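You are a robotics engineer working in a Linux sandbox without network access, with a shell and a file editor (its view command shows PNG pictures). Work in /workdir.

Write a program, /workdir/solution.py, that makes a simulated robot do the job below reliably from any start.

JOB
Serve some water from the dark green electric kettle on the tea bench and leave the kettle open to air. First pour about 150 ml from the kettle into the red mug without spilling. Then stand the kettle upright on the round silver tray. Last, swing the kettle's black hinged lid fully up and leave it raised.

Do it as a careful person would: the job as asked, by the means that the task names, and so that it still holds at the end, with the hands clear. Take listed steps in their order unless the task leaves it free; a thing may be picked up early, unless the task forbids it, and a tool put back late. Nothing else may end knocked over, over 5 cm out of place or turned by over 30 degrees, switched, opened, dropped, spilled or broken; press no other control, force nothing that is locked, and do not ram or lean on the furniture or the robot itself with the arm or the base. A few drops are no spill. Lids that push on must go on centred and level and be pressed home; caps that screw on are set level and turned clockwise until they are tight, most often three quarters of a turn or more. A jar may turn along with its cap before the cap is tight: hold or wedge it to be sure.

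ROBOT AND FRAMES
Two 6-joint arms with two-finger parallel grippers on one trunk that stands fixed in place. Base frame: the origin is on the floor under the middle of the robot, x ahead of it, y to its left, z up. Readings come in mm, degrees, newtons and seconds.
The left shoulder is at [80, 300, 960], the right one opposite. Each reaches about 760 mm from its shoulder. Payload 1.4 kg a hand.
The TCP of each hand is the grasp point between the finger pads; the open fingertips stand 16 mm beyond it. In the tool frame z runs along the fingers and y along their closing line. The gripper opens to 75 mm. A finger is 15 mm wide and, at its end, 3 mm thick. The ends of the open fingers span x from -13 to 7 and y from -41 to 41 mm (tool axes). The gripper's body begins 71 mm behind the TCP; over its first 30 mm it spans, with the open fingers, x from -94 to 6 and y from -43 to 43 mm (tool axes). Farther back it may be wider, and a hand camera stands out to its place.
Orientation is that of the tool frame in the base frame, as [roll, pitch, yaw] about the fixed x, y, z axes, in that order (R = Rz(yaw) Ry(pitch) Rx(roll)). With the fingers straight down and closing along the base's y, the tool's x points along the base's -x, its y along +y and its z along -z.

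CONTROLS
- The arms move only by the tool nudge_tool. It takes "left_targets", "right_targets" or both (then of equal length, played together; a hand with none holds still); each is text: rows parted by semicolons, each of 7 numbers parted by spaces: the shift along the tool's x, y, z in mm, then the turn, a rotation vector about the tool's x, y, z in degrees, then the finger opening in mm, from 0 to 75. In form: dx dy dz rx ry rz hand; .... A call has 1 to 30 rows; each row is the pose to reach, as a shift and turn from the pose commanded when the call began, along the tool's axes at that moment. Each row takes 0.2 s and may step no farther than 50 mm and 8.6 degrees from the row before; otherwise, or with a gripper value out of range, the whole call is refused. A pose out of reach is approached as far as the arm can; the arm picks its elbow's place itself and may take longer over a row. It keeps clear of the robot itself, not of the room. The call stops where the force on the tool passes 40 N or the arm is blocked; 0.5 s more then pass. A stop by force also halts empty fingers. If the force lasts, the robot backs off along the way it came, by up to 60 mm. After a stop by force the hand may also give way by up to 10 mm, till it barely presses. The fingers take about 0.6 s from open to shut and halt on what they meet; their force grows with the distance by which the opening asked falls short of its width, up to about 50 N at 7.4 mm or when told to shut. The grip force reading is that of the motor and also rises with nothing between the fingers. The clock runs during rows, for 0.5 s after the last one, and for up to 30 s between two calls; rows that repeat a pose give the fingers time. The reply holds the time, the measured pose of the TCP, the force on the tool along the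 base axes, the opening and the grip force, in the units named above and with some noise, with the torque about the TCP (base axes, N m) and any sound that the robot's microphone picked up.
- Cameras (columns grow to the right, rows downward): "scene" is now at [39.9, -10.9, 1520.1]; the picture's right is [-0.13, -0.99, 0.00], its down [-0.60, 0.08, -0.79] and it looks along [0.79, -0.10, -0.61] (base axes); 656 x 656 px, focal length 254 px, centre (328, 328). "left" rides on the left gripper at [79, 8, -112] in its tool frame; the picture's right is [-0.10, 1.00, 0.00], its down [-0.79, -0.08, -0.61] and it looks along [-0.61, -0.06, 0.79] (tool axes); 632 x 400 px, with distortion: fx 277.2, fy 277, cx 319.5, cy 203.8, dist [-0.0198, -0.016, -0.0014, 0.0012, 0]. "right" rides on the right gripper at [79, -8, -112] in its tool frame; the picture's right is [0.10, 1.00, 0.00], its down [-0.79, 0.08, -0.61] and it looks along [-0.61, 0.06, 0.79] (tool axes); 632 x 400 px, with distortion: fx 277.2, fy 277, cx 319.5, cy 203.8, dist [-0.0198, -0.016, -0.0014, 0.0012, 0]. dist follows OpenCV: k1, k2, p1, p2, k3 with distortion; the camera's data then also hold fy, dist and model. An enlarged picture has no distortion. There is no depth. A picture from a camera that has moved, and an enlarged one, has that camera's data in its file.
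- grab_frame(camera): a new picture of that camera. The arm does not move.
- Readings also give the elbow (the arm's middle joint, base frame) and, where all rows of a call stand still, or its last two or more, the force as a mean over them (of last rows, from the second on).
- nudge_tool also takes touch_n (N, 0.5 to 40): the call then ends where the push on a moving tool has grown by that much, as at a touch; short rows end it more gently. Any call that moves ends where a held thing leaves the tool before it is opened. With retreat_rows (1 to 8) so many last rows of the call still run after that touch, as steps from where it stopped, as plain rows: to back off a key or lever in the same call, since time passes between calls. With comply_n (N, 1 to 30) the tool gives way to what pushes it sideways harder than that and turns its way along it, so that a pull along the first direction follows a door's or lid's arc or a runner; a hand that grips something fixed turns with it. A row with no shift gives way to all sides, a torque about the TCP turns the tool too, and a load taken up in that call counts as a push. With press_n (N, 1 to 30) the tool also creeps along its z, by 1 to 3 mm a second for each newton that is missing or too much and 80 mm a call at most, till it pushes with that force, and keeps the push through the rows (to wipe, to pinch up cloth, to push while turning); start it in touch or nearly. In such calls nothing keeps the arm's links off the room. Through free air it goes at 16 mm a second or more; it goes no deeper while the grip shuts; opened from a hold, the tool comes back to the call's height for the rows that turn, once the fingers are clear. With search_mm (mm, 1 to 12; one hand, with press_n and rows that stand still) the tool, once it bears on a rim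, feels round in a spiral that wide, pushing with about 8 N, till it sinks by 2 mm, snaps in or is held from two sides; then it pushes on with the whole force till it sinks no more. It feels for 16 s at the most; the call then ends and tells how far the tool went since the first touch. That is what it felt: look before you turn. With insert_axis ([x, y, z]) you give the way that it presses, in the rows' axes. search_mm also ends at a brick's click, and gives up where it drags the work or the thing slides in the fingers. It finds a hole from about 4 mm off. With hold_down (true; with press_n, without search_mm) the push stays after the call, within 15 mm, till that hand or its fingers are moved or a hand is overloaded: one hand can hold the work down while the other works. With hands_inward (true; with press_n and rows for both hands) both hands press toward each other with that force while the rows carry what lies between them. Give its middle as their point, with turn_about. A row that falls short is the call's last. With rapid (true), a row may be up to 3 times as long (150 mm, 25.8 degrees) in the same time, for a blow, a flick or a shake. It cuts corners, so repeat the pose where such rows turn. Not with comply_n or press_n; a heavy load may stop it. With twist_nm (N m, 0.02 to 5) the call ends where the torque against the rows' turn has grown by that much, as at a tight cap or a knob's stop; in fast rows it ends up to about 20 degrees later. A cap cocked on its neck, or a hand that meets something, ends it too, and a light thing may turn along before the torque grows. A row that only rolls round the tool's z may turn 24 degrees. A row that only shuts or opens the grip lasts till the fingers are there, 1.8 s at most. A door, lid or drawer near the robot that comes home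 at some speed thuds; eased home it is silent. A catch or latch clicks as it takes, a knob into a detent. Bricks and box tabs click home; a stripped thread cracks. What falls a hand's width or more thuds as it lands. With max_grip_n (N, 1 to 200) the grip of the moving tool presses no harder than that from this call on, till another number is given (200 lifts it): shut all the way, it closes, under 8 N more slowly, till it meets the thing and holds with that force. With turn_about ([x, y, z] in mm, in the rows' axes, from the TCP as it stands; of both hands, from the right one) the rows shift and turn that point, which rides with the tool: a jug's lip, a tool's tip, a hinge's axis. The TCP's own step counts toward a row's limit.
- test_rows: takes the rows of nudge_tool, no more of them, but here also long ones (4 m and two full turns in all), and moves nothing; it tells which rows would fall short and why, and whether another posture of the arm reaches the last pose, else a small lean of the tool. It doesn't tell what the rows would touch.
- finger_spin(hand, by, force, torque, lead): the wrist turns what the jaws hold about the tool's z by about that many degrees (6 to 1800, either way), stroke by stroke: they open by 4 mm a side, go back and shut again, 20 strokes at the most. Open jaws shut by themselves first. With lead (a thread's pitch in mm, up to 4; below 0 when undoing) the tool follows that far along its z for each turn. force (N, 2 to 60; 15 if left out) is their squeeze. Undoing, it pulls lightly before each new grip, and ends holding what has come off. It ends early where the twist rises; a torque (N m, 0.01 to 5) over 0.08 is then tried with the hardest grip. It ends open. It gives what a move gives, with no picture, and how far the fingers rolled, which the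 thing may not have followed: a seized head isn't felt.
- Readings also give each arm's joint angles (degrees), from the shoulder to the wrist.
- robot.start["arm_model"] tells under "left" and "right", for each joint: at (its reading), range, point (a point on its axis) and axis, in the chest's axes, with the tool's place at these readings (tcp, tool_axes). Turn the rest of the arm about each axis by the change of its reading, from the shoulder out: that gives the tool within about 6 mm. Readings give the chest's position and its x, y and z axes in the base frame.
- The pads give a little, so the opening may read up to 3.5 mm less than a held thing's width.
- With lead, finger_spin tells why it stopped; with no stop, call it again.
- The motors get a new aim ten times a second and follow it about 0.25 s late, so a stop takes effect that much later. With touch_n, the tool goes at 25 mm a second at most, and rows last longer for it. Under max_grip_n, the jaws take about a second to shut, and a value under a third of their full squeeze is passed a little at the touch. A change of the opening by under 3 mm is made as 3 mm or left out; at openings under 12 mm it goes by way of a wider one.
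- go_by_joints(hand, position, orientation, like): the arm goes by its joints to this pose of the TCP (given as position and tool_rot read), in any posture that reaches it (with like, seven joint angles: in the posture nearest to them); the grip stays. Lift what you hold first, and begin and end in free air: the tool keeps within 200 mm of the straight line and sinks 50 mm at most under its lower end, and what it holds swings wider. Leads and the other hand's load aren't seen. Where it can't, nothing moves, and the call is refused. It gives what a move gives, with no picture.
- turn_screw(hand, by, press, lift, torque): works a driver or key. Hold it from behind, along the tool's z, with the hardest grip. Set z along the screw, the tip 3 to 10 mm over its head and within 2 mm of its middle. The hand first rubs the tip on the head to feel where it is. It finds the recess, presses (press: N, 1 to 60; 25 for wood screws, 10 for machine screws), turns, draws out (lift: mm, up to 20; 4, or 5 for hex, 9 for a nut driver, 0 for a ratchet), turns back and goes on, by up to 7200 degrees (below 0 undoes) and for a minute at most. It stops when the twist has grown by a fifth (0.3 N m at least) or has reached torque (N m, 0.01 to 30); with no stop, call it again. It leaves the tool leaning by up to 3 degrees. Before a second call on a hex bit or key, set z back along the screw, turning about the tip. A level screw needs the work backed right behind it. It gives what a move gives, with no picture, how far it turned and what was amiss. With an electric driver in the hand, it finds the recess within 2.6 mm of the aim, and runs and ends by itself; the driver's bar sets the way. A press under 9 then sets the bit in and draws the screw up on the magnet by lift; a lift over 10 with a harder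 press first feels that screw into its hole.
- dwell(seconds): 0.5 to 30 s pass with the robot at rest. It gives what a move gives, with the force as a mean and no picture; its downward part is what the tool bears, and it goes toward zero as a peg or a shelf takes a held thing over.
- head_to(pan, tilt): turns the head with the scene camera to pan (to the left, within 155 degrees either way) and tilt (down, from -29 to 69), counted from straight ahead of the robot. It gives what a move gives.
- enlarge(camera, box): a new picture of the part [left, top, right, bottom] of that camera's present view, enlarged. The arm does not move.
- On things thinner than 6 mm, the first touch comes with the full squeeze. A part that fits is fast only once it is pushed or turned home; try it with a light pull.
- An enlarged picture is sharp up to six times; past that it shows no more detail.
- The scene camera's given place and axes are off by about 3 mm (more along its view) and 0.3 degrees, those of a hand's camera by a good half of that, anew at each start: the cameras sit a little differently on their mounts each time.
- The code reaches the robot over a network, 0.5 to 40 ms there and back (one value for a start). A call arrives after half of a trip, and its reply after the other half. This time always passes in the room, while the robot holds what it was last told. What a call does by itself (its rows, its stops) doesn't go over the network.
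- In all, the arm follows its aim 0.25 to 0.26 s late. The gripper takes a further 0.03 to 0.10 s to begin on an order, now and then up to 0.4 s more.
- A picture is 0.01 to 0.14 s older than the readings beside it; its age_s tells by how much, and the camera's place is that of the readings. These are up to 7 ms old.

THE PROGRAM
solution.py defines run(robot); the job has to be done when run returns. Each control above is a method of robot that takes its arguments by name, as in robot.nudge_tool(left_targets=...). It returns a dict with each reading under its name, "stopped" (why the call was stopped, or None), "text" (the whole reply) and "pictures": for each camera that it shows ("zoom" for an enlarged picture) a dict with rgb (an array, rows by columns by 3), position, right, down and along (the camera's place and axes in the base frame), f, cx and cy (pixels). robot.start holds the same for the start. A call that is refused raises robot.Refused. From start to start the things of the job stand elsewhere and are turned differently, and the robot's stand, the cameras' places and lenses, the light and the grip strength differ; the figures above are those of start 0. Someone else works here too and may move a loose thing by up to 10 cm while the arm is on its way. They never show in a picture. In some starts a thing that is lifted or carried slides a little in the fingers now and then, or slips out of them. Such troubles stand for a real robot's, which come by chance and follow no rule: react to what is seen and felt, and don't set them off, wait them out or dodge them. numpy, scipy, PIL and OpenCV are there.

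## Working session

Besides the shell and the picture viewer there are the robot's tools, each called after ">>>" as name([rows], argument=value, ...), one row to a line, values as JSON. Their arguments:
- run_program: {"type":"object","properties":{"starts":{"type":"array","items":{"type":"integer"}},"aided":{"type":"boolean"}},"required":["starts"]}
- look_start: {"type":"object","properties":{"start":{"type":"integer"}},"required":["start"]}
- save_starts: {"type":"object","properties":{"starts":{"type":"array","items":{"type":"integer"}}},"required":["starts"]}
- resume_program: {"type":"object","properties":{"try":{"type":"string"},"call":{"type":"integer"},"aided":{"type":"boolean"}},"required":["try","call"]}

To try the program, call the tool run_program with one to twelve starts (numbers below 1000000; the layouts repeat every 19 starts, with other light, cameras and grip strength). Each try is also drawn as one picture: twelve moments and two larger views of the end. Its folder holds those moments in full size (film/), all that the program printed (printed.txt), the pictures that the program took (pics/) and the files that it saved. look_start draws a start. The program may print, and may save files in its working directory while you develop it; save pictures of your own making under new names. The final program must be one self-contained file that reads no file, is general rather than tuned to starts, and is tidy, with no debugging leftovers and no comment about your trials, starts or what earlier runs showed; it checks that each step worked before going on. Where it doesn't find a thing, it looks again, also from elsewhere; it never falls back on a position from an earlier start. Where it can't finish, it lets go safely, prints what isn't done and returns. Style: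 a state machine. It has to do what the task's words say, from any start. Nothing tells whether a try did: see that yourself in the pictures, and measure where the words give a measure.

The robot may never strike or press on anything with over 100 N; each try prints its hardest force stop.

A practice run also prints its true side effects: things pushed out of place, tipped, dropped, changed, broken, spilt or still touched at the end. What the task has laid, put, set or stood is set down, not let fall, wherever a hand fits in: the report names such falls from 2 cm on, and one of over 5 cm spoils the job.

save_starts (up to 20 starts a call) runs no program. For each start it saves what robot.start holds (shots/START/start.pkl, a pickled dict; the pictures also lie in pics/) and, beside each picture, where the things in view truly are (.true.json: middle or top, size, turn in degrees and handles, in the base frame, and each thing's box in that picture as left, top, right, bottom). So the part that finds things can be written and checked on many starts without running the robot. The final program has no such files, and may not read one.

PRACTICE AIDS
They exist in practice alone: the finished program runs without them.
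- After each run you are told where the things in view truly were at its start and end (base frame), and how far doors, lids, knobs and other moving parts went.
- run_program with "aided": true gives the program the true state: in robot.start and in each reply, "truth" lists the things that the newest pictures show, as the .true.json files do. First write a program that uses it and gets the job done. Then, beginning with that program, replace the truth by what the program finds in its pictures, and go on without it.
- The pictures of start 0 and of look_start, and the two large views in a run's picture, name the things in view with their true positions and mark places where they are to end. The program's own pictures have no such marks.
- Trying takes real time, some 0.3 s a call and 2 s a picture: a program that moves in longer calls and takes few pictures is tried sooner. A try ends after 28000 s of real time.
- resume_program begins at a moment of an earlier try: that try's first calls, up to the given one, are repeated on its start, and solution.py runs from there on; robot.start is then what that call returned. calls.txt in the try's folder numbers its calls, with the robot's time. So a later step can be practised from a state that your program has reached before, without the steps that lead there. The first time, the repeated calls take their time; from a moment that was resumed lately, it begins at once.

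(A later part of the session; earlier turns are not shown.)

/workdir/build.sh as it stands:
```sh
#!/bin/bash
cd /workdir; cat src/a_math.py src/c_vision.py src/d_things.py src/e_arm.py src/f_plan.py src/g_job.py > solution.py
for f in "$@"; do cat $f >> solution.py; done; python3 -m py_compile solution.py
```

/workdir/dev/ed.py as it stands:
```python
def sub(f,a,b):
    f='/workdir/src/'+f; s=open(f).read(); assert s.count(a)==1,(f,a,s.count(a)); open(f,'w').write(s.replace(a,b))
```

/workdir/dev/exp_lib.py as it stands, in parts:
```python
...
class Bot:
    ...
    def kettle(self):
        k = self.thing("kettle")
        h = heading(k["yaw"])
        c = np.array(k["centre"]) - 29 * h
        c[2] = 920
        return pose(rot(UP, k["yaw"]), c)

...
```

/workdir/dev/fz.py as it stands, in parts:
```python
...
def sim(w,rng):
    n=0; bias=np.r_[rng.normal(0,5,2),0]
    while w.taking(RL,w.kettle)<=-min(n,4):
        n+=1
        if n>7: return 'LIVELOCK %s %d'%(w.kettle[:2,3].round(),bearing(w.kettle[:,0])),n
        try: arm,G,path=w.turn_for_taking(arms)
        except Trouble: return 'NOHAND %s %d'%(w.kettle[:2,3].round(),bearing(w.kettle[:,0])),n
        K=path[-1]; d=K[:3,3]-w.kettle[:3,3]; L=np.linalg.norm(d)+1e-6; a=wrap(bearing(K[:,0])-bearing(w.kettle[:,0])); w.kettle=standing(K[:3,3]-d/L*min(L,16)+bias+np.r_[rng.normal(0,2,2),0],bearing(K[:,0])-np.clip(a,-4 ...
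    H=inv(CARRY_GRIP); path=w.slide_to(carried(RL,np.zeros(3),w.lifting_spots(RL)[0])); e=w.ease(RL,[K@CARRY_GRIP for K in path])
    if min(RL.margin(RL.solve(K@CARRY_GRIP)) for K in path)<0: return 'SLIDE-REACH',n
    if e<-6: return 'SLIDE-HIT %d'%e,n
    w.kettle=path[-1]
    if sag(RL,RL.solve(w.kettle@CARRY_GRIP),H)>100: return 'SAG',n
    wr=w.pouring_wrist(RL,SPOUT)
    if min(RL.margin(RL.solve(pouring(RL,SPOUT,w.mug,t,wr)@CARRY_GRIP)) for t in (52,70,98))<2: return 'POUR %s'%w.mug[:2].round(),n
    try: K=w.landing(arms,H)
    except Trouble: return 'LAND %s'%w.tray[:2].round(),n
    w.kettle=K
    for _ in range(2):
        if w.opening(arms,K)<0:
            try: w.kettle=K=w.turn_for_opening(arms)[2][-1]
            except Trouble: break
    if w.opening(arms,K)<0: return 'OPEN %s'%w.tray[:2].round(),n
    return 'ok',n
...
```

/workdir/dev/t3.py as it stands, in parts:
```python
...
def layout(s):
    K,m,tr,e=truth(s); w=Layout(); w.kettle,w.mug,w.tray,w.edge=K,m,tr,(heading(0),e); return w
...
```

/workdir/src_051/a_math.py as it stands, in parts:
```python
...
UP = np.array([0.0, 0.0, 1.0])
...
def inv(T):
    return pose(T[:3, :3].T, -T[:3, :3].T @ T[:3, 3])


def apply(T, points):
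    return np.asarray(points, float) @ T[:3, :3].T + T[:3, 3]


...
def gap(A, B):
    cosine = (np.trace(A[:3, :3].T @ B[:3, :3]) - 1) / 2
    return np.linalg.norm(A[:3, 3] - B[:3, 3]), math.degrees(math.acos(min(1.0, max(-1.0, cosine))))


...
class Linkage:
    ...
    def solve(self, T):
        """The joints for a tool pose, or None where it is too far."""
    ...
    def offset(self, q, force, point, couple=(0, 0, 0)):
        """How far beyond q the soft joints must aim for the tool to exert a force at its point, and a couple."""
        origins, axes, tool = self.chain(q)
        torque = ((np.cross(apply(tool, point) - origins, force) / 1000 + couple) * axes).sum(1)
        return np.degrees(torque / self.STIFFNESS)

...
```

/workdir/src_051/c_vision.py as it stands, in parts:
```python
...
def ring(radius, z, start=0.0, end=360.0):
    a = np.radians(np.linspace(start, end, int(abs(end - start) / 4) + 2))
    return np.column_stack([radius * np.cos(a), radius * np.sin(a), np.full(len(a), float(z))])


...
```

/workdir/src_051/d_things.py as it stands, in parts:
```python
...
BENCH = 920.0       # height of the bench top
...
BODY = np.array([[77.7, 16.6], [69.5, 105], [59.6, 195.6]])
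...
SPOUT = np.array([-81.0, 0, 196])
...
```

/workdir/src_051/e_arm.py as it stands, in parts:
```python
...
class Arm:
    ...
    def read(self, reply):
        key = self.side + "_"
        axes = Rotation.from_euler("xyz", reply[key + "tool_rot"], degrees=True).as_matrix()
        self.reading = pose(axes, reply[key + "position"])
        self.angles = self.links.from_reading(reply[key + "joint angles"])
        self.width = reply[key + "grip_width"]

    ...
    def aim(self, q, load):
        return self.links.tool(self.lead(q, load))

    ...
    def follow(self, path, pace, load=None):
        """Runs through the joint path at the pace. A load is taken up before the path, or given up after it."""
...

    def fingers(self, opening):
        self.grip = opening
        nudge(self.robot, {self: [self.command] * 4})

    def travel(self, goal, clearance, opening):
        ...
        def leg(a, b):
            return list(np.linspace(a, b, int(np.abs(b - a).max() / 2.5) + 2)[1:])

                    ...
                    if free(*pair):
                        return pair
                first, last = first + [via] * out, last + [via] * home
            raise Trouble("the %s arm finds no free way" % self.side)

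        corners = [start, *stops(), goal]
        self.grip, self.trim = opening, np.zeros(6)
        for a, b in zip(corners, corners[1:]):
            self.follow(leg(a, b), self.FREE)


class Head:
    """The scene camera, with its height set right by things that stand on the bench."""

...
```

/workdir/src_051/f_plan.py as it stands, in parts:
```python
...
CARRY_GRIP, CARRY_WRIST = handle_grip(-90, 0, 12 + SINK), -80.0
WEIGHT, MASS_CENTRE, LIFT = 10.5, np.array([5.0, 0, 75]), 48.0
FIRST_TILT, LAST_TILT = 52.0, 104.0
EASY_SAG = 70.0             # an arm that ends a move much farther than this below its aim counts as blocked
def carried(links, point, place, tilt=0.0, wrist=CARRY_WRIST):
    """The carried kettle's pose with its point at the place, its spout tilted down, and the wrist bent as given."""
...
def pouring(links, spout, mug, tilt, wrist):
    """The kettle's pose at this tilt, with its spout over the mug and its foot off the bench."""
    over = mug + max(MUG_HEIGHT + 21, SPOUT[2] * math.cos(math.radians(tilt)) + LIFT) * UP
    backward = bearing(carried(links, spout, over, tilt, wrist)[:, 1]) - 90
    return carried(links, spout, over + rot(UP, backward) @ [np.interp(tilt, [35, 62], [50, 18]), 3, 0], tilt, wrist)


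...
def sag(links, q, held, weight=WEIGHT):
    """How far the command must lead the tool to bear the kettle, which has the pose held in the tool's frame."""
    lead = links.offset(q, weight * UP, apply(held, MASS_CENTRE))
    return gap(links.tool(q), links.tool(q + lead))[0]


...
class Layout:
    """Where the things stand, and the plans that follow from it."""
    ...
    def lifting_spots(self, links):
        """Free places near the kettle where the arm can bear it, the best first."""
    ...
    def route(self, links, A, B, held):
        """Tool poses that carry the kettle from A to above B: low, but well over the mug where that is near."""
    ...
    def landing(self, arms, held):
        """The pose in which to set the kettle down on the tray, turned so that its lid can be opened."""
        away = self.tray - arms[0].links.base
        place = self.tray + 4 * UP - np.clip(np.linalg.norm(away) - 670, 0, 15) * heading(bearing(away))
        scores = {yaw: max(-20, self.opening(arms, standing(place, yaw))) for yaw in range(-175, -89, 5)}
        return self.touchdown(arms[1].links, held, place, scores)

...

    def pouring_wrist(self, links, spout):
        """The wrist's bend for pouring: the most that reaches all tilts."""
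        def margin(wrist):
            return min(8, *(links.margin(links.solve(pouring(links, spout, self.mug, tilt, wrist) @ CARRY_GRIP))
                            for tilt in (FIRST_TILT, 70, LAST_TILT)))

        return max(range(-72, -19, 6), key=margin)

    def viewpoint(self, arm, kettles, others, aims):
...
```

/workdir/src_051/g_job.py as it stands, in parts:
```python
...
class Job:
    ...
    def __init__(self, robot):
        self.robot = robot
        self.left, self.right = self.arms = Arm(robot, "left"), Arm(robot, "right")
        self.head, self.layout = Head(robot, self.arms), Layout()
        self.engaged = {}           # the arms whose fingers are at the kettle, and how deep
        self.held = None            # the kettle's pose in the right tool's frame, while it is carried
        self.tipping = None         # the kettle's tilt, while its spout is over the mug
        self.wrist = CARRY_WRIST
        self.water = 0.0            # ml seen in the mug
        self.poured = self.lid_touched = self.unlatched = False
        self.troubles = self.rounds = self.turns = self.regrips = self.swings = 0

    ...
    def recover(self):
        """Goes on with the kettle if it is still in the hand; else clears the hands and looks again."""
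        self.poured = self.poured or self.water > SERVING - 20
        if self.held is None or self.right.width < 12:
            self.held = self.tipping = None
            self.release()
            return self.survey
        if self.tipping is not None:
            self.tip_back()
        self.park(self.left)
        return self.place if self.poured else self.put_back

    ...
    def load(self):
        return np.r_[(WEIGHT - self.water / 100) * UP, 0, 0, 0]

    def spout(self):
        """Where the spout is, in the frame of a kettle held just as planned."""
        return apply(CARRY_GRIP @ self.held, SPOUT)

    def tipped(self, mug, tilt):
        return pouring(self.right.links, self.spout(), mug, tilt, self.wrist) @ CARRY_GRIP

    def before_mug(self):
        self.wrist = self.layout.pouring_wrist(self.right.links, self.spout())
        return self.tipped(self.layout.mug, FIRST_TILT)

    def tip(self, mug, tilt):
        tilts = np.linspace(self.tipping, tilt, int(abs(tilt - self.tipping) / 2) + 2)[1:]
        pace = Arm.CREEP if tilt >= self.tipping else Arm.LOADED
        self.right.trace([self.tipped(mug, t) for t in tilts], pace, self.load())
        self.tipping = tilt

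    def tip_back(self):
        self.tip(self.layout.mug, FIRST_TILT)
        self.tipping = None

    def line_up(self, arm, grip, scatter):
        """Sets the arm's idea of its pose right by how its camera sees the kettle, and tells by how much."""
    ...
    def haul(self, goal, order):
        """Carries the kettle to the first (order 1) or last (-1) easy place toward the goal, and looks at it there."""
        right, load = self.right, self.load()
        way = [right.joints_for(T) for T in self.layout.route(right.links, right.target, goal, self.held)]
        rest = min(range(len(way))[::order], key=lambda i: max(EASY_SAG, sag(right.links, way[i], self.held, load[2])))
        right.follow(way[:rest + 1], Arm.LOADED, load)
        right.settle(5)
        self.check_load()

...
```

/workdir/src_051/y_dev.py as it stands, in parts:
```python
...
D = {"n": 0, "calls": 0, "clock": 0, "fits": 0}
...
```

```bash
cd /workdir && sed -E 's/ +/ /g; s/\[ /[/g' runs/032_start0/log.txt | cut -c1-190 | tail -40; ./sm 04[1-9] | cut -c1-170; grep -B3 -A3 blocked runs/031_start16/log.txt | sed -E 's/ +/ /g; s/\[ /[/g' | cut -c1-160 | tail -9
```

```text
 32 50.8 mv right pos [446.5 -98.3 1088.2] err [0.1 -3. -1.7] dq [-0.5 -0.3 0.3 0.6 0.6 -0.1] lag 4 w 52.0 load [0. 0. 0.] 
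 33 52.3 mv right pos [450.7 -31.2 1073.9] err [-1. -4. -1.6] dq [-0.4 -0.9 0.9 0.6 0.6 0.5] lag 5 w 52.0 load [0. 0. 0.] 
 34 53.0 mv right pos [450.7 -31.2 1073.9] err [-1. -4. -1.6] dq [-0.4 -0.9 0.9 0.6 0.6 0.5] lag 5 w 52.0 load [0. 0. 0.] trueK [521. 100.5 920. ] yaw -89 lean 0.1 lid -0.0
 35 53.7 mv right pos [451.9 -27.2 1075.3] err [0.2 -0. -0.2] dq [-0. 0. -0.2 0.5 -0.1 0.1] lag 3 w 52.0 load [0. 0. 0.] trueK [521. 100.5 920. ] yaw -89 lean 0.1 lid -0.0
 36 53.7 fit grasp kettle 200/232 n1 [516.1 99.6 921.8] moved 9/2.7 vs true [-1.3 2.1 4.6] [-2.4 -1.3 -0.8]
 36 53.7 correct right bias [1.1 -0.6 -1.5 3. -1. -0.4]
 37 55.6 mv right pos [491.2 -25.2 1049.1] err [-0.5 1. -0.4] dq [0.3 0.3 -0.1 -0.2 -0.6 0.3] lag 3 w 52.0 load [0. 0. 0.] trueK [521. 100.5 920. ] yaw -89 lean 0.1 lid -0.0
 38 55.6 fit grasp kettle 159/183 n1 [524.8 97.3 921.5] moved 2/2.1 vs true [8.1 -6.4 -1.9] [-1.1 1.5 0.9]
 38 55.6 correct right bias [-0.1 -0.9 -1.3 3.8 0.6 1.3]
 39 57.5 mv right pos [537.3 -22.8 1050. ] err [-2.4 2.4 4.5] dq [0.7 -0.1 -0.1 -0.9 -1. -0.9] lag 5 w 52.0 load [0. 0. 0.] trueK [521. 100.5 920. ] yaw -89 lean 0.1 lid -0.0
 40 58.3 mv right pos [539.7 -24.4 1047.6] err [0. 0.7 2.1] dq [0.1 -0.1 -0.1 -0.2 -0. 0.1] lag 5 w 52.0 load [0. 0. 0.] trueK [521. 100.5 920. ] yaw -89 lean 0.1 lid -0.0
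 41 59.0 mv right pos [539.8 -24.7 1046.7] err [0.1 0.4 1.2] dq [0.1 0. -0.1 -0.2 -0.1 0. ] lag 6 w 52.0 load [0. 0. 0.] trueK [521. 100.5 920. ] yaw -89 lean 0.1 lid -0.0
 42 60.5 fingers 0.0 right pos [538.8 -24.7 1043.1] err [-0.9 0.4 -2.3] dq [0.2 0. -0.1 0.8 0.2 -1.6] lag 4 w 21.8 load [0. 0. 0.] trueK [521.7 101. 921.6] yaw -89 lean 1.3 lid -0.0
 43 61.2 mv right pos [538.3 -23.4 1043.5] err [-0.4 1.3 0.4] dq [0.1 0. 0. -0.1 0.4 -1. ] lag 2 w 21.8 load [0. 0. 0.] trueK [521.5 100.4 920.5] yaw -89 lean 0.5 lid -0.0
 44 62.5 fingers 30 right pos [538.4 -23.1 1043.9] err [-0.4 1.6 0.7] dq [0.1 0. 0. -0.2 0.4 -0.6] lag 2 w 29.9 load [0. 0. 0.] trueK [521.8 100.1 920. ] yaw -89 lean 0.1 lid -0.0
 45 64.0 mv right pos [555.6 -21.7 1039.5] err [-5.2 2.3 -3.5] dq [0.5 -0.4 1.1 -0.3 0.1 -0.7] lag 7 w 29.9 load [0. 0. 0.] trueK [523.5 98.7 920.1] yaw -86 lean 0.1 lid -0.0
 46 64.7 mv right pos [559.4 -22.9 1039.2] err [-1.4 1.1 -3.7] dq [0.1 0. 0.1 0.8 0.2 -0.1] lag 9 w 29.9 load [0. 0. 0.] trueK [525. 97.6 920. ] yaw -84 lean 0.0 lid -0.0
 47 65.5 mv right pos [560.1 -23.1 1039. ] err [-0.7 1. -3.9] dq [0. 0.1 0.1 0.6 0.3 0.2] lag 11 w 29.9 load [0. 0. 0.] trueK [525.3 96.9 920. ] yaw -84 lean 0.0 lid -0.0
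 48 66.2 mv right pos [560.7 -24. 1038.4] err [-0. 0.1 -4.5] dq [-0.1 0.2 0.1 0.5 0.3 0. ] lag 14 w 29.9 load [0. 0. 0.] trueK [525.5 96.6 919.9] yaw -84 lean 0.1 lid -0.0
 49 67.9 fingers 0 right pos [561.5 -26.5 1037.1] err [0.8 -2.5 -5.9] dq [-0.3 0.2 -0. 1.1 0.2 -0.5] lag 15 w 21.1 load [0. 0. 0.] trueK [525.9 96.6 920.1] yaw -82 lean 0.1 lid -0.0
 50 68.8 mv right pos [561.3 -26.5 1036.3] err [-0.2 0. -0.8] dq [0. 0. 0.1 0. 0.1 -0.1] lag 1 w 21.1 load [0. 0. 0.] trueK [525.9 96.6 920.1] yaw -82 lean 0.1 lid -0.0
 51 70.9 mv right pos [561.1 -25.7 1038.7] err [-0.4 0.8 1.7] dq [0.1 -0.1 0. -0.2 -0.1 0.3] lag 67 w 21.1 load [0. 0. 5.8] trueK [526.2 96.6 920. ] yaw -83 lean 0.1 lid -0.0
 52 74.6 mv right pos [489.7 -51.3 1037.1] err [-1.8 -5.6 -8.4] dq [-0.3 -0.5 1.2 2.8 0.3 1. ] lag 54 w 20.8 load [0. 0. 5.8] trueK [522. 67.3 921.2] yaw -113 lean 1.0 lid -0.0
 53 77.5 mv right pos [494.4 -44.6 1111.6] err [2.9 1.1 -11.9] dq [-0.2 1. 0.8 -0.4 0.2 1. ] lag 95 w 20.8 load [0. 0. 10.5] trueK [525.5 77.9 996.6] yaw -113 lean 1.4 lid -0.0
 54 78.3 mv right pos [492.6 -45.5 1118. ] err [1.1 0.1 -5.5] dq [-0.1 0.4 0.2 0.8 0. 1.1] lag 97 w 20.8 load [0. 0. 10.5] trueK [524.6 76.8 1003. ] yaw -113 lean 1.4 lid -0.0
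 55 79.0 mv right pos [490.6 -44.8 1122.4] err [-0.9 0.9 -1.1] dq [0.2 0.4 -0.4 0.4 -0.6 -0.3] lag 95 w 20.8 load [0. 0. 10.5] trueK [523.2 75.9 1007.6] yaw -113 lean 1.4 lid -0.0
 56 80.5 mv right pos [489.3 -45.4 1129.4] err [-2.2 0.2 5.9] dq [0.4 -0.2 -0.1 -1.2 -1. -1.2] lag 88 w 20.8 load [0. 0. 10.5] trueK [510.6 81.8 1018.9] yaw -113 lean 3.5 lid -0.0
 57 82.4 mv right pos [487.9 -49. 1145.4] err [-3.6 -3.4 21.9] dq [0.1 -1.9 -1.1 -0.4 -0.1 -0.5] lag 72 w 21.1 load [0. 0. 10.5] trueK [523.4 79.1 1033.7] yaw -110 lean 4.7 lid -0.0
 58 84.8 mv right pos [486.6 -48.1 1139.3] err [-4.9 -2.5 15.8] dq [0.4 -1.8 0.2 -0.9 -0.7 -1.1] lag 78 w 21.1 load [0. 0. 10.5] trueK [486.5 87.8 1034.6] yaw -111 lean 12.1 lid -0.0
 59 87.7 mv right pos [488.1 -49.5 1132.5] err [-3.4 -3.8 9. ] dq [0. -1.9 -0.2 3.5 -1. -0.2] lag 78 w 21.1 load [0. 0. 10.5] trueK [527.3 68.7 1009.9] yaw -111 lean 6.0 lid -0.0
 60 91.0 mv right pos [487.4 -46.4 1137.7] err [-4.2 -0.7 14.2] dq [0.3 -1.9 0.5 -1.2 0. -1.4] lag 76 w 21.3 load [0. 0. 10.5] trueK [487.2 88.8 1035.4] yaw -114 lean 15.1 lid -0.0
 60 91.0 == recover trueK [487.2 88.8 1035.4] yaw -114 lean 15.1 lid -0.0
 60 91.0 end trueK [487.2 88.8 1035.4] yaw -114 lean 15.1 lid -0.0
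041_start100 L5 turn take carr aim pour plac unla swin | pours 20 tilt 92.9 -17..-12 -1..2 125..150 | tugs 1 | minfit 0.71@11 line_up |  208 315.2 end trueK [500.8 -95.1 
041_start104 L9 turn turn turn take carr aim pour plac unla swin turn reco turn reco turn reco turn reco turn reco turn reco turn reco | pours 23 tilt 93.5 -18..-11 0..7 
041_start107 L12 turn take carr aim pour plac unla swin | pours 24 tilt 94.2 -22..-13 5..13 122..150 | tugs 2 | minfit 0.63@32 line_up |  223 331.0 end trueK [ 603.5 -140
041_start96 L1 take carr aim pour plac unla swin | pours 21 tilt 93.4 -14..-7 4..9 125..152 | tugs 2 | minfit 0.72@118 line_up |  199 293.3 end trueK [542.1 -62.3 924.2] 
041_start97 L2 take carr aim pour plac unla swin | pours 22 tilt 94.2 -20..-14 1..5 123..147 | tugs 1 | minfit 0.43@28 find_mug |  189 282.6 end trueK [ 558.3 -105.7 924.
041_start98 L3 turn take carr aim pour plac unla swin | pours 25 tilt 93.5 -18..-10 -3..11 115..152 | tugs 1 | minfit 0.74@164 line_up |  218 326.7 end trueK [604.7 -13.8
042_start114 L0 turn take carr aim pour reco carr aim pour plac unla swin | pours 81 tilt 90.9 -23..9 -7..24 113..158 | tugs 1 | minfit 0.60@151 mug_in |  404 684.1 end t
042_start118 L4 turn turn turn take carr aim pour plac unla swin | pours 21 tilt 92.0 -18..-14 0..5 123..150 | tugs 2 | minfit 0.74@231 line_up |  254 419.6 end trueK [54
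042_start120 L6 take carr aim pour plac unla swin | pours 19 tilt 91.6 -16..-12 1..4 123..147 | tugs 2 | minfit 0.74@167 line_up |  190 309.1 end trueK [498.6 -17. 923.8]
042_start121 L7 turn take carr aim pour plac unla swin | pours 20 tilt 94.2 -19..-11 2..6 124..146 | tugs 1 | minfit 0.76@153 line_up |  206 340.1 end trueK [638.6 -57.1 
042_start122 L8 turn turn take carr aim pour plac unla swin | pours 21 tilt 91.7 -17..-9 0..5 121..150 | tugs 1 | minfit 0.71@185 line_up |  234 381.6 end trueK [ 487.6 -
042_start124 L10 turn take carr aim pour plac unla swin | pours 35 tilt 92.3 -20..-12 7..22 123..152 | tugs 1 | minfit 0.72@13 line_up |  251 426.9 end trueK [ 596.7 -101
043_start114 L0 pour | pours 52 tilt 91.2 -26..3 0..23 116..149 | tugs 0 | minfit 0.68@248 water_in |  266 411.7 end trueK [ 387.3 -413.9 1046.8] yaw -156 lean 50.9 lid -
044_start125 L11 take carr aim pour plac unla swin | pours 20 tilt 91.4 -19..-15 0..5 120..145 | tugs 2 | minfit 0.75@133 line_up |  188 314.9 end trueK [ 546.4 -111.5 92
044_start127 L13 take carr aim pour plac unla swin | pours 19 tilt 92.5 -19..-11 0..5 120..147 | tugs 3 | minfit 0.74@124 line_up |  183 324.2 end trueK [ 422.7 -116.1 92
044_start128 L14 take carr aim pour reco carr aim pour reco carr aim pour reco carr aim pour reco carr aim pour reco plac turn take carr aim pour reco plac take carr aim 
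044_start129 L15 turn take carr aim pour plac unla swin | pours 20 tilt 93.0 -18..-8 1..8 123..148 | tugs 3 | minfit 0.71@13 line_up |  215 357.9 end trueK [547.6 -51. 92
044_start130 L16 take carr aim pour plac unla swin | pours 22 tilt 92.0 -14..-11 -10..4 125..152 | tugs 2 | minfit 0.74@120 line_up |  185 315.3 end trueK [540. -60.7 924
044_start133 L0 turn take carr aim pour plac unla swin | pours 22 tilt 93.6 -17..-13 -8..4 123..146 | tugs 3 | minfit 0.65@62 pour |  212 357.9 end trueK [ 530. -154.7 92
045_start128 L14 take | pours 0 []  | tugs 0 | minfit 0.39@27 check_load |  27 39.6 end trueK [425.7 58.8 963.6] yaw -135 lean 20.5 lid -0.0
046_start117 L3 turn take carr aim pour plac unla swin | pours 21 tilt 94.2 -17..-12 -1..4 124..149 | tugs 1 | minfit 0.66@61 pour |  209 338.1 end trueK [614.5 -13.4 923
046_start128 L14 take carr aim pour plac unla swin | pours 21 tilt 93.4 -14..-9 -2..4 126..151 | tugs 1 | minfit 0.19@36 pour |  197 316.4 end trueK [419.6 -93.4 923.9] y
046_start131 L17 turn turn take carr aim pour plac unla swin | pours 20 tilt 92.8 -18..-11 -9..2 124..146 | tugs 1 | minfit 0.51@78 pour |  234 383.8 end trueK [500.1 -55
046_start132 L18 turn turn take carr aim pour plac unla swin | pours 21 tilt 93.1 -15..-9 -9..3 124..156 | tugs 2 | minfit 0.70@140 pour |  242 398.5 end trueK [593.6 -11
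047_start128 L14 take put_ turn take carr aim pour plac unla swin swin reco swin swin | pours 21 tilt 93.4 -13..-9 -1..3 124..151 | tugs 1 | minfit 0.24@97 pour |  334 52
048_start134 L1 take reco take carr | pours 0 []  | tugs 0 | minfit 0.45@13 line_up |  41 61.3 end trueK [486.9 16.7 999.2] yaw -118 lean 9.8 lid -0.0
048_start137 L4 turn reco turn turn turn take carr | pours 0 []  | tugs 0 | minfit 0.47@12 line_up |  106 162.4 end trueK [ 475.4 10.4 1026.2] yaw -113 lean 11.8 lid -0.0
048_start140 L7 turn reco turn take carr | pours 0 []  | tugs 0 | minfit 0.55@11 line_up |  58 93.1 end trueK [ 541.9 -66.6 1095. ] yaw -126 lean 18.1 lid -0.0
048_start142 L9 turn reco turn turn turn turn turn turn turn turn turn turn turn turn turn turn turn | pours 0 []  | tugs 0 | minfit 0.51@10 line_up |  352 528.8 end true
049_start134 L1 take reco take carr aim carr aim pour plac plac unla swin | pours 22 tilt 93.1 -16..-10 -2..3 123..147 | tugs 2 | minfit 0.52@13 line_up |  224 362.9 end 
049_start137 L4 turn reco turn turn turn take carr aim carr aim pour plac plac unla swin | pours 21 tilt 94.0 -20..-13 0..2 124..147 | tugs 2 | minfit 0.51@10 line_up |  
049_start140 L7 turn reco turn take carr aim carr aim pour plac plac unla swin | pours 21 tilt 94.1 -17..-11 -1..2 123..148 | tugs 1 | minfit 0.53@11 line_up |  240 391.0
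049_start142 L9 turn reco turn turn turn turn take carr aim carr aim pour plac plac unla swin | pours 22 tilt 93.1 -17..-12 -1..2 120..151 | tugs 2 | minfit 0.52@10 line_
 176 252.6 mv left pos [558.6 -40.4 1142.4] err [1. 1.5 -3.1] dq [0.1 0.1 0.2 0.1 0.3 -0.1] lag 61 w 21.4 load [0. 0. -5.5] trueK [541.1 -62.8 924. ] yaw -124 l
--
 179 254.8 mv left pos [558.8 -40.4 1141.4] err [1.2 1.5 -4.1] dq [0.1 0.2 0.1 0.3 0.3 0. ] lag 78 w 21.4 load [0. 0. -7.] trueK [541.1 -62.8 924. ] yaw -124 le
 180 255.5 mv left pos [558.2 -41.3 1141. ] err [0.6 0.6 -4.5] dq [0. 0.2 0.2 0.2 0.3 0. ] lag 83 w 21.4 load [0. 0. -7.5] trueK [541.1 -62.8 924. ] yaw -124 le
 181 256.2 mv left pos [558.2 -41.3 1141. ] err [0.6 0.6 -4.5] dq [0. 0.2 0.2 0.2 0.3 0. ] lag 89 w 21.4 load [0. 0. -8.] trueK [541.1 -62.8 924. ] yaw -124 lea
 182 257.6 STOPPED stopped in row 1 (left hand): the arm was blocked; the commanded pose is now the measured one
 183 258.3 mv left pos [558.1 -41.2 1145.5] err [0.5 0.7 0. ] dq [0. 0. 0. 0. 0.3 0. ] lag 15 w 21.4 load [0. 0. 0.] trueK [541.1 -63. 924. ] yaw -124 lean 0.1 
 186 272.4 STOPPED stopped in row 20 (left hand): the arm was blocked; the commanded pose is now the measured one
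 186 272.4 end trueK [542.9 -64.8 924.1] yaw -124 lean 0.2 lid -0.0
```

```bash
cd /workdir && for r in 035_start7 041_start97 042_start118 046_start117 041_start98; do echo $r; awk '/== take/{f=1} /== aim/{f=0} f' runs/$r/log.txt | grep -E "mv right.*load \[ ?0\. +0\. +(10|[5-9])" | sed -E 's/ +/ /g; s/\[ /[/g' | cut -c1-150; done
```

```text
035_start7
 46 66.6 mv right pos [465.1 -7.4 1041.6] err [-1.1 1.9 -4.5] dq [0.2 -0.1 0.5 1.4 1. -0.1] lag 58 w 20.4 load [0. 0. 6.9] trueK [495.6 111.8 921.1] y
 47 71.0 mv right pos [491.9 -125.2 1187.5] err [3.2 4.2 -15. ] dq [0.1 1.1 1.2 -0.1 0.1 0.8] lag 86 w 20.4 load [0. 0. 10.5] trueK [524.4 -39.1 1043.
 48 71.7 mv right pos [489.2 -128.9 1197.5] err [0.5 0.5 -5. ] dq [0. 0.1 0.9 -0.5 0.2 -0.4] lag 86 w 20.4 load [0. 0. 10.5] trueK [523. -41.9 1054. ]
 49 72.4 mv right pos [489.4 -128.8 1202.2] err [0.7 0.7 -0.3] dq [0. 0.1 0.1 -0.4 0.2 -0.3] lag 85 w 20.4 load [0. 0. 10.5] trueK [524.7 -40.6 1060.1
 52 77.8 mv right pos [392.4 -415.3 1267.8] err [-2.2 1.5 11. ] dq [0.4 0.2 -2.2 0.7 -0.7 -0.2] lag 45 w 20.4 load [0. 0. 10.5] trueK [371.7 -399.9 10
 53 78.5 mv right pos [393.4 -417.5 1259.5] err [-1.2 -0.8 2.7] dq [-0.1 -0.2 -0.4 0.5 0.2 0.1] lag 46 w 20.4 load [0. 0. 10.5] trueK [370.2 -402.7 10
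041_start97
 22 34.1 mv right pos [509.5 20.9 1039.6] err [3.8 8.4 -6.4] dq [0.1 1.2 -0.6 -0.2 1.7 0.9] lag 48 w 21.3 load [0. 0. 5.1] trueK [542.4 142.8 922.1] y
 23 39.3 mv right pos [534.4 -168.3 1213.1] err [2.5 3.7 -11. ] dq [0.2 1.2 0.9 -2. -1. -0.4] lag 83 w 21.3 load [0. 0. 10.5] trueK [567.7 -96.8 1060.
 24 40.0 mv right pos [531.4 -171.2 1218.1] err [-0.5 0.8 -6. ] dq [0.1 0.2 0.8 -0. -0.5 0.2] lag 85 w 21.3 load [0. 0. 10.5] trueK [563.7 -100.6 1065
 25 40.8 mv right pos [531.9 -172.4 1225.5] err [0.1 -0.4 1.4] dq [-0.1 -0. -0.5 1.1 0.2 0.6] lag 82 w 21.3 load [0. 0. 10.5] trueK [565.5 -100.1 1074
 29 45.9 mv right pos [428.3 -428.2 1266.4] err [-2.2 -0.4 6.8] dq [-0. -0.1 -1.8 2.5 0.2 0.6] lag 52 w 21.0 load [0. 0. 10.5] trueK [405.9 -412.4 110
 30 46.7 mv right pos [430.1 -427.9 1262. ] err [-0.3 -0.1 2.3] dq [-0. -0.1 -0.7 1.3 0.4 0.5] lag 51 w 21.0 load [0. 0. 10.5] trueK [407.3 -412.5 109
042_start118
 89 143.2 mv right pos [429.7 6.2 1043.7] err [0.5 -7.3 -1.9] dq [-0.5 -0.4 0.6 0.6 -0.8 0.4] lag 57 w 20.3 load [0. 0. 7.2] trueK [447. 132.2 921.2] 
 90 146.8 mv right pos [460.1 -74.1 1130.7] err [1.2 2.7 -13.4] dq [0.1 1.5 1. -1.9 -0.8 0.3] lag 85 w 20.1 load [0. 0. 10.5] trueK [475.9 34.3 990.8]
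 91 147.5 mv right pos [459.1 -76.4 1142.3] err [0.2 0.4 -1.9] dq [0. 0.4 0.1 -0.8 -0.4 -0.3] lag 83 w 20.1 load [0. 0. 10.5] trueK [475.3 32.5 1002.9
 95 154.8 mv right pos [379.5 -415.6 1264.3] err [-3. 0.7 5.4] dq [0.2 -0.5 -1. 1.5 0.1 0.2] lag 43 w 20.1 load [0. 0. 10.5] trueK [346.6 -391.3 1102.
 96 155.6 mv right pos [381.2 -416.3 1261.1] err [-1.3 0. 2.2] dq [0. -0.4 -0.4 1. 0.4 0.2] lag 43 w 20.1 load [0. 0. 10.5] trueK [347.2 -391.6 1099.2
046_start117
 45 71.2 mv right pos [520. 83.6 1042. ] err [3.5 -8.9 -2.7] dq [-0.7 0.1 0.2 0.1 -1.1 -0. ] lag 63 w 20.7 F 53 load [0. 0. 6.9] trueK [551.5 201.9 92
 46 77.7 mv right pos [532.1 -371.7 1268.1] err [6.6 3.5 -8.4] dq [0.3 1.4 -0.8 1.2 -0.1 0.6] lag 77 w 20.2 F 53 load [0. 0. 10.5] trueK [490.1 -353.2
 47 78.4 mv right pos [526.4 -373.6 1279.1] err [0.8 1.7 2.6] dq [0.2 -0. 0. -0.9 0.1 -0.4] lag 73 w 20.2 F 53 load [0. 0. 10.5] trueK [490. -356. 110
 51 80.4 mv right pos [518.4 -380.1 1283.4] err [1.4 0.6 2.8] dq [0. 0.2 -0.6 -0.3 0.2 0.4] lag 73 w 20.2 F 53 load [0. 0. 10.5] trueK [482.8 -360.5 1
041_start98
 41 63.6 mv right pos [512.7 75.1 1045.3] err [2.8 -9. 0.5] dq [-0.7 -0.5 1. -1.1 -0.7 -0.8] lag 54 w 19.9 load [0. 0. 6.3] trueK [540.2 194.6 920.9] 
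 42 70.1 mv right pos [529.7 -373.4 1257.1] err [4.5 2.7 -5.5] dq [0.3 1.2 -0.7 0.7 -0.4 -0. ] lag 72 w 19.9 load [0. 0. 10.5] trueK [494.8 -350.3 108
 43 70.8 mv right pos [527.1 -374. 1259.6] err [1.9 2.1 -3. ] dq [0.2 0.4 -0.2 0.7 0.1 0.2] lag 74 w 19.9 load [0. 0. 10.5] trueK [493.3 -351. 1085.8]
 47 72.0 mv right pos [514.5 -383.6 1250.4] err [2.1 1.8 -1.8] dq [0.1 0.2 0.1 -0.2 0.3 0.7] lag 74 w 19.9 load [0. 0. 10.5] trueK [484.5 -358.2 1075.
```

```bash
cd /workdir && python3 - <<'E'
exec(open('dev/ed.py').read())
sub('f_plan.py','FIRST_TILT, LAST_TILT = 52.0, 104.0','FIRST_TILT, LEVEL_TILT, LAST_TILT = 52.0, 96.0, 104.0       # at the level tilt the kettle\'s wall lies flat')
sub('f_plan.py','''    def pouring_wrist(self, links, spout):
        """The wrist's bend for pouring: the most that reaches all tilts."""
        def margin(wrist):
            return min(8, *(links.margin(links.solve(pouring(links, spout, self.mug, tilt, wrist) @ CARRY_GRIP))
                            for tilt in (FIRST_TILT, 70, LAST_TILT)))

        return max(range(-72, -19, 6), key=margin)
''','''    def pouring_wrist(self, links, spout, last):
        """The wrist's bend for pouring: the most that reaches all tilts up to the last."""
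        def margin(wrist):
            return min(8, *(links.margin(links.solve(pouring(links, spout, self.mug, tilt, wrist) @ CARRY_GRIP))
                            for tilt in (FIRST_TILT, 70, last)))

        return max(range(-72, -19, 3), key=margin)
''')
sub('g_job.py','''        self.wrist = CARRY_WRIST
''','''        self.wrists = {}            # the right wrist's bend for pouring, by tilt
''')
sub('g_job.py','''        return pouring(self.right.links, self.spout(), mug, tilt, self.wrist) @ CARRY_GRIP

    def before_mug(self):
        self.wrist = self.layout.pouring_wrist(self.right.links, self.spout())
''','''        wrist = np.interp(tilt, *zip(*self.wrists.items()))
        return pouring(self.right.links, self.spout(), mug, tilt, wrist) @ CARRY_GRIP

    def before_mug(self):
        for tilt in (LEVEL_TILT, LAST_TILT):
            self.wrists[tilt] = self.layout.pouring_wrist(self.right.links, self.spout(), tilt)
''')
sub('e_arm.py','''    def fingers(self, opening):
''','''    def hang(self, load):
        """Notes that the arm, which was stopped, has sunk under this load since its command was reset."""
        self.load, self.command = load, self.aim(self.goal, load)

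    def fingers(self, opening):
''')
sub('e_arm.py','''            self.follow(leg(a, b), self.FREE)
''','''            self.follow(leg(a, b), self.FREE)
        if gap(self.reading, self.command)[0] > 12:     # a free arm rests at its command, so a stop has shifted that
            self.command = self.reading
            self.follow([goal], self.GENTLE)
''')
sub('g_job.py','''        if self.tipping is not None:
            self.tip_back()
''','''        foot = apply(self.right.pose @ self.held, ring(BODY[0, 0], 0))
        if foot[:, 2].min() > BENCH + 25 and not self.right.load.any():
            self.right.hang(self.load())
        if self.tipping is not None:
            self.tip(self.layout.mug, FIRST_TILT)
            self.tipping = None
''')
sub('g_job.py','''    def tip_back(self):
        self.tip(self.layout.mug, FIRST_TILT)
        self.tipping = None

''','')
E
sed -i 's/pouring_wrist(RL,SPOUT)/pouring_wrist(RL,SPOUT,LEVEL_TILT)/' dev/fz.py
cat > /tmp/a.py <<'E'
import sys; sys.argv=['x']
exec(open('/workdir/dev/t3.py').read())
H=inv(CARRY_GRIP)
def show(w,tag):
    ws=[w.pouring_wrist(RL,SPOUT,t) for t in (LEVEL_TILT,LAST_TILT)]
    o=[]
    for t in (52,70,90,96,98,100,102,104):
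        q=RL.solve(pouring(RL,SPOUT,w.mug,t,np.interp(t,[LEVEL_TILT,LAST_TILT],ws))@CARRY_GRIP)
        o.append('   none    ' if q is None else '%3d/%2d/%4.1f'%(sag(RL,q,H),RL.margin(q),-RL.offset(q,WEIGHT*UP,apply(H,MASS_CENTRE))[3]))
    print(tag,w.mug[:2].round(),ws,*o)
for s in (2,3,12,0): show(layout(s),s)
w=layout(3)
for m in ([649,-191],[665,-195],[680,-191],[700,-191],[657,-110]): w.mug=np.r_[m,920.]; show(w,'x')
E
python3 /tmp/a.py
python3 - <<'E'
import glob,re
# lag at the end of free travel in earlier tries
v=[]
for f in glob.glob('/workdir/runs/04[1-9]*/log.txt'):
    for l in open(f):
        m=re.search(r'mv \w+ .* lag (\d+) w ([\d.]+) .*load \[0\. 0\. 0\.\] *$',l)
        if m: v.append((int(m[1]),f.split('/')[-2],l.split()[0]))
v.sort(reverse=True); print(len(v),v[:40])
E
```

```text
2 [ 625. -318.] [-72, -69]  46/16/ 6.7  44/16/ 4.1  46/16/ 1.5  46/16/ 0.8  47/16/ 0.7  47/15/ 0.7  48/13/ 0.6  49/11/ 0.5
3 [ 657. -201.] [-60, -48]  63/28/ 8.3  61/28/ 5.9  61/24/ 3.5  61/11/ 2.9  64/10/ 3.2  67/10/ 3.6  70/10/ 4.0  74/10/ 4.4
12 [ 616. -411.] [-72, -69]  46/16/ 6.7  45/16/ 4.1  46/16/ 1.5  46/16/ 0.8  47/16/ 0.7  48/15/ 0.7  48/13/ 0.6  49/11/ 0.5
0 [ 596. -361.] [-72, -72]  43/16/ 6.7  42/16/ 4.1  43/16/ 1.5  43/16/ 0.8  43/15/ 0.6  43/15/ 0.4  44/13/ 0.2  44/11/ 0.0
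x [ 649. -191.] [-66, -51]  55/22/ 7.5  54/22/ 5.0  54/22/ 2.5  54/ 8/ 1.8  58/ 8/ 2.3  61/ 9/ 2.8  65/10/ 3.3  69/11/ 3.8
x [ 665. -195.] [-54, -42]  71/33/ 9.0  69/34/ 6.7  68/23/ 4.5  68/11/ 3.9  71/10/ 4.3  75/ 9/ 4.7  79/ 9/ 5.1  83/ 9/ 5.5
x [ 680. -191.] [-42, -30]  88/46/10.3  86/45/ 8.4  85/20/ 6.5  85/ 9/ 6.1  89/ 8/ 6.5  93/ 7/ 6.9  97/ 7/ 7.3 101/ 8/ 7.7
x [ 700. -191.] [-21, -72] 116/45/11.8 116/36/10.8 117/12/ 9.8 117/ 3/ 9.6    none        none        none        none    
x [ 657. -110.] [-45, -33]  84/43/10.0  81/43/ 8.0  81/20/ 6.0  80/ 9/ 5.5  84/ 8/ 5.9  88/ 7/ 6.3  92/ 7/ 6.7  97/ 8/ 7.2
1760 [(24, '048_start134', '12'), (23, '049_start134', '12'), (20, '047_start128', '263'), (19, '048_start134', '11'), (19, '047_start128', '262'), (19, '047_start128', '258'), (18, '049_start134', '11'), (17, '049_start134', '44'), (17, '047_start128', '261'), (17, '044_start128', '109'), (16, '047_start128', '260'), (16, '047_start128', '257'), (14, '048_start134', '10'), (14, '047_start128', '327'), (14, '044_start127', '176'), (13, '049_start137', '109'), (13, '049_start134', '10'), (13, '041_start104', '272'), (12, '049_start140', '81'), (12, '049_start137', '110'), (12, '047_start128', '256'), (12, '041_start96', '176'), (11, '049_start134', '157'), (11, '049_start134', '15'), (11, '048_start134', '15'), (11, '046_start132', '219'), (11, '046_start132', '170'), (11, '046_start132', '169'), (11, '044_start129', '16'), (11, '041_start96', '177'), (11, '041_start96', '127'), (11, '041_start96', '126'), (11, '041_start96', '125'), (11, '041_start104', '253'), (10, '049_start142', '314'), (10, '049_start140', '163'), (10, '049_start137', '108'), (10, '049_start134', '156'), (10, '047_start128', '313'), (10, '046_start132', '80')]
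```

```bash
cd /workdir && python3 - <<'E'
exec(open('dev/ed.py').read())
sub('f_plan.py','''FIRST_TILT, LEVEL_TILT, LAST_TILT = 52.0, 96.0, 104.0       # at the level tilt the kettle\'s wall lies flat''','''FIRST_TILT, LEVEL_TILT, LAST_TILT = 52.0, 96.0, 104.0   # at the level tilt the kettle\'s wall lies flat
TILTS = FIRST_TILT, 80.0, LEVEL_TILT, LAST_TILT''')
sub('f_plan.py','''    def pouring_wrist(self, links, spout, last):
        """The wrist's bend for pouring: the most that reaches all tilts up to the last."""
        def margin(wrist):
            return min(8, *(links.margin(links.solve(pouring(links, spout, self.mug, tilt, wrist) @ CARRY_GRIP))
                            for tilt in (FIRST_TILT, 70, last)))

        return max(range(-72, -19, 3), key=margin)
''','''    def pouring_wrists(self, links, spout):
        """The wrist's bend at each of the TILTS: the most that reaches, and steady while the water runs."""
        def margin(tilt, wrist):
            return min(8, links.margin(links.solve(pouring(links, spout, self.mug, tilt, wrist) @ CARRY_GRIP)))

        tilts = FIRST_TILT, LEVEL_TILT, LEVEL_TILT, LAST_TILT
        return np.maximum.accumulate([max(range(-72, -19, 3), key=partial(margin, tilt)) for tilt in tilts])
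''')
sub('g_job.py','''        self.wrists = {}            # the right wrist's bend for pouring, by tilt
''','''        self.wrists = None          # the right wrist's bend at each of the TILTS
''')
sub('g_job.py','''        wrist = np.interp(tilt, *zip(*self.wrists.items()))
        return pouring(self.right.links, self.spout(), mug, tilt, wrist) @ CARRY_GRIP

    def before_mug(self):
        for tilt in (LEVEL_TILT, LAST_TILT):
            self.wrists[tilt] = self.layout.pouring_wrist(self.right.links, self.spout(), tilt)
''','''        return pouring(self.right.links, self.spout(), mug, tilt, np.interp(tilt, TILTS, self.wrists)) @ CARRY_GRIP

    def before_mug(self):
        self.wrists = self.layout.pouring_wrists(self.right.links, self.spout())
''')
sub('e_arm.py','self.command)[0] > 12:','self.command)[0] > 18:')
s=open('dev/fz.py').read()
s=s.replace("wr=w.pouring_wrist(RL,SPOUT,LEVEL_TILT)","wr=w.pouring_wrists(RL,SPOUT)").replace("w.mug,t,wr)","w.mug,t,np.interp(t,TILTS,wr))").replace("(52,70,98)","(52,60,70,80,90,96)")
open('dev/fz.py','w').write(s)
E
cat > /tmp/a.py <<'E'
import sys; sys.argv=['x']
exec(open('/workdir/dev/t3.py').read())
H=inv(CARRY_GRIP)
def show(w,tag):
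    ws=w.pouring_wrists(RL,SPOUT)
    o=[]
    for t in (52,60,70,80,90,96,100,104):
        q=RL.solve(pouring(RL,SPOUT,w.mug,t,np.interp(t,TILTS,ws))@CARRY_GRIP)
        o.append('   none    ' if q is None else '%3d/%2d/%4.1f'%(sag(RL,q,H),RL.margin(q),-RL.offset(q,WEIGHT*UP,apply(H,MASS_CENTRE))[3]))
    print(tag,w.mug[:2].round(),ws,*o)
for s in (2,3,12,0,14): show(layout(s),s)
w=layout(3)
for m in ([649,-191],[665,-195],[680,-191],[700,-191],[657,-110]): w.mug=np.r_[m,920.]; show(w,'x')
# every resting place of a loaded arm, in all layouts
for s in range(19):
    w=layout(s); w.kettle=carried(RL,np.zeros(3),w.lifting_spots(RL)[0]); ws=w.pouring_wrists(RL,SPOUT)
    goal=pouring(RL,SPOUT,w.mug,52,ws[0])@CARRY_GRIP
    def rest(A,B,order,wt):
        way=[RL.solve(T) for T in w.route(RL,A,B,H)]
        i=min(range(len(way))[::order],key=lambda i:max(EASY_SAG,sag(RL,way[i],H,wt)))
        return '%d/%d sag %d off %s'%(i,len(way),sag(RL,way[i],H,wt),RL.offset(way[i],wt*UP,apply(H,MASS_CENTRE))[1:4].round(1))
    print(s,'up:',rest(w.kettle@CARRY_GRIP,goal,1,10.5),' | down:',rest(goal,w.landing(arms,H)@CARRY_GRIP,-1,9.0))
E
python3 /tmp/a.py; cat src/z_move.py
```

```text
2 [ 625. -318.] [-72 -72 -72 -69]  46/16/ 6.7  45/16/ 5.5  44/16/ 4.1  45/16/ 2.7  46/16/ 1.5  46/16/ 0.8  47/15/ 0.7  49/11/ 0.5
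3 [ 657. -201.] [-72 -60 -60 -48]  50/15/ 6.7  53/19/ 6.0  56/23/ 5.2  60/28/ 4.6  61/24/ 3.5  61/11/ 2.9  67/10/ 3.6  74/10/ 4.4
12 [ 616. -411.] [-72 -72 -72 -69]  46/16/ 6.7  45/15/ 5.5  45/16/ 4.1  45/16/ 2.7  46/16/ 1.5  46/16/ 0.8  48/15/ 0.7  49/11/ 0.5
0 [ 596. -361.] [-72 -72 -72 -72]  43/16/ 6.7  42/15/ 5.5  42/16/ 4.1  42/16/ 2.7  43/16/ 1.5  43/16/ 0.8  43/15/ 0.4  44/11/ 0.0
14 [ 417. -314.] [-72 -72 -72 -72]  29/16/ 6.7  28/16/ 5.5  27/15/ 4.1  26/16/ 2.7  26/16/ 1.5  25/16/ 0.8  25/15/ 0.4  25/11/ 0.0
x [ 649. -191.] [-72 -66 -66 -51]  49/15/ 6.7  50/17/ 5.8  52/19/ 4.7  54/22/ 3.7  54/22/ 2.5  54/ 8/ 1.8  61/ 9/ 2.8  69/11/ 3.8
x [ 665. -195.] [-72 -54 -54 -42]  51/15/ 6.7  56/21/ 6.3  61/27/ 5.8  68/34/ 5.6  68/23/ 4.5  68/11/ 3.9  75/ 9/ 4.7  83/ 9/ 5.5
x [ 680. -191.] [-72 -42 -42 -30]  53/15/ 6.7  61/24/ 6.7  72/35/ 6.9  85/34/ 7.4  85/20/ 6.5  85/ 9/ 6.1  93/ 7/ 6.9 101/ 8/ 7.7
x [ 700. -191.] [-72 -21 -21 -21]  55/15/ 6.7  70/30/ 7.5  92/39/ 8.7 117/24/10.3 117/12/ 9.8 117/ 3/ 9.6 116/-5/ 9.4    none    
x [ 657. -110.] [-72 -45 -45 -33]  52/16/ 6.7  60/23/ 6.6  69/33/ 6.6  81/35/ 7.0  81/20/ 6.0  80/ 9/ 5.5  88/ 7/ 6.3  97/ 8/ 7.2
0 up: 8/31 sag 69 off [ -3.9  -3.3 -11.3]  | down: 13/18 sag 69 off [ -2.9  -3.  -11.4]
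1 up: 6/34 sag 69 off [ -3.8  -3.3 -11.8]  | down: 17/23 sag 68 off [ -3.   -3.  -11.2]
2 up: 11/32 sag 69 off [ -4.   -3.1 -10.8]  | down: 13/19 sag 68 off [ -3.2  -2.9 -10.9]
3 up: 15/32 sag 69 off [ -4.1  -2.9 -10.1]  | down: 11/19 sag 68 off [ -3.5  -2.8 -10.2]
4 up: 5/31 sag 69 off [ -3.8  -3.4 -11.8]  | down: 15/21 sag 68 off [ -3.1  -3.  -11.1]
5 up: 4/33 sag 69 off [ -3.8  -3.4 -12.1]  | down: 15/21 sag 67 off [ -2.7  -3.  -11.4]
6 up: 7/35 sag 68 off [ -3.8  -3.3 -11.7]  | down: 18/24 sag 69 off [ -2.9  -3.  -11.4]
7 up: 10/32 sag 69 off [ -3.9  -3.2 -11. ]  | down: 15/23 sag 69 off [ -3.4  -2.9 -10.6]
8 up: 4/32 sag 69 off [ -3.7  -3.4 -12. ]  | down: 15/20 sag 69 off [ -2.6  -3.  -11.6]
9 up: 9/35 sag 69 off [ -3.9  -3.3 -11.4]  | down: 16/21 sag 68 off [ -2.7  -3.  -11.6]
10 up: 6/32 sag 69 off [ -3.8  -3.4 -11.7]  | down: 16/23 sag 69 off [ -3.1  -2.9 -11. ]
11 up: 4/34 sag 69 off [ -3.8  -3.4 -12.1]  | down: 19/24 sag 69 off [ -3.   -3.  -11.4]
12 up: 10/33 sag 69 off [ -3.9  -3.3 -11.1]  | down: 14/21 sag 68 off [ -3.2  -2.9 -10.7]
13 up: 3/32 sag 69 off [ -3.8  -3.4 -12.2]  | down: 13/18 sag 66 off [ -2.4  -3.  -11.6]
14 up: 3/36 sag 69 off [ -3.7  -3.4 -12.3]  | down: 19/22 sag 69 off [ -2.4  -3.1 -12.2]
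15 up: 6/33 sag 68 off [ -3.7  -3.4 -11.8]  | down: 17/23 sag 67 off [ -3.   -3.  -11.2]
16 up: 6/34 sag 69 off [ -3.8  -3.3 -11.8]  | down: 17/23 sag 68 off [ -3.   -3.  -11.2]
17 up: 4/33 sag 68 off [ -3.7  -3.4 -12.1]  | down: 17/22 sag 68 off [ -2.8  -3.  -11.5]
18 up: 14/38 sag 69 off [ -4.   -3.1 -10.7]  | down: 18/26 sag 69 off [ -3.3  -2.9 -10.8]

_rng = None
def _jolt(job, size):
    global _rng
    if _rng is None: _rng = np.random.default_rng(int(abs(job.robot.start["left_position"][0]) * 1000))
    return size * heading(_rng.uniform(0, 360))
_survey = Job.survey
def survey(self):
    r = _survey(self)
    if self.rounds == 1:
        d = _jolt(self, 70); self.layout.kettle = shift(*d) @ self.layout.kettle; say("  JOLT kettle", d)
    return r
Job.survey = survey
_mm, _tm = Job.mug_moved, Job.tray_moved
def mug_moved(self):
    if D.get("mj"): return _mm(self)
    D["mj"] = 1; d = _jolt(self, 80); self.layout.mug = self.layout.mug + d; say("  JOLT mug", d)
def tray_moved(self):
    if D.get("tj"): return _tm(self)
    D["tj"] = 1; d = _jolt(self, 60); self.layout.tray = self.layout.tray + d; say("  JOLT tray", d)
Job.mug_moved, Job.tray_moved = mug_moved, tray_moved
```

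```bash
cd /workdir && python3 - <<'E'
exec(open('dev/ed.py').read())
sub('g_job.py','''        rest = min(range(len(way))[::order], key=lambda i: max(EASY_SAG, sag(right.links, way[i], self.held, load[2])))
''','''        easy = EASY_SAG - 10 * (order > 0)      # friction adds to the sag of a rising arm
        rest = min(range(len(way))[::order], key=lambda i: max(easy, sag(right.links, way[i], self.held, load[2])))
''')
E
cat > src/z_block.py <<'E'

_pw = Layout.pouring_wrists
def _pw2(self, links, spout):
    if D.get("pw"): return _pw(self, links, spout)
    D["pw"] = 1; return np.full(4, -48)
Layout.pouring_wrists = _pw2
E
./build.sh src/y_dev.py src/z_block.py
```

```text
(no output)
```

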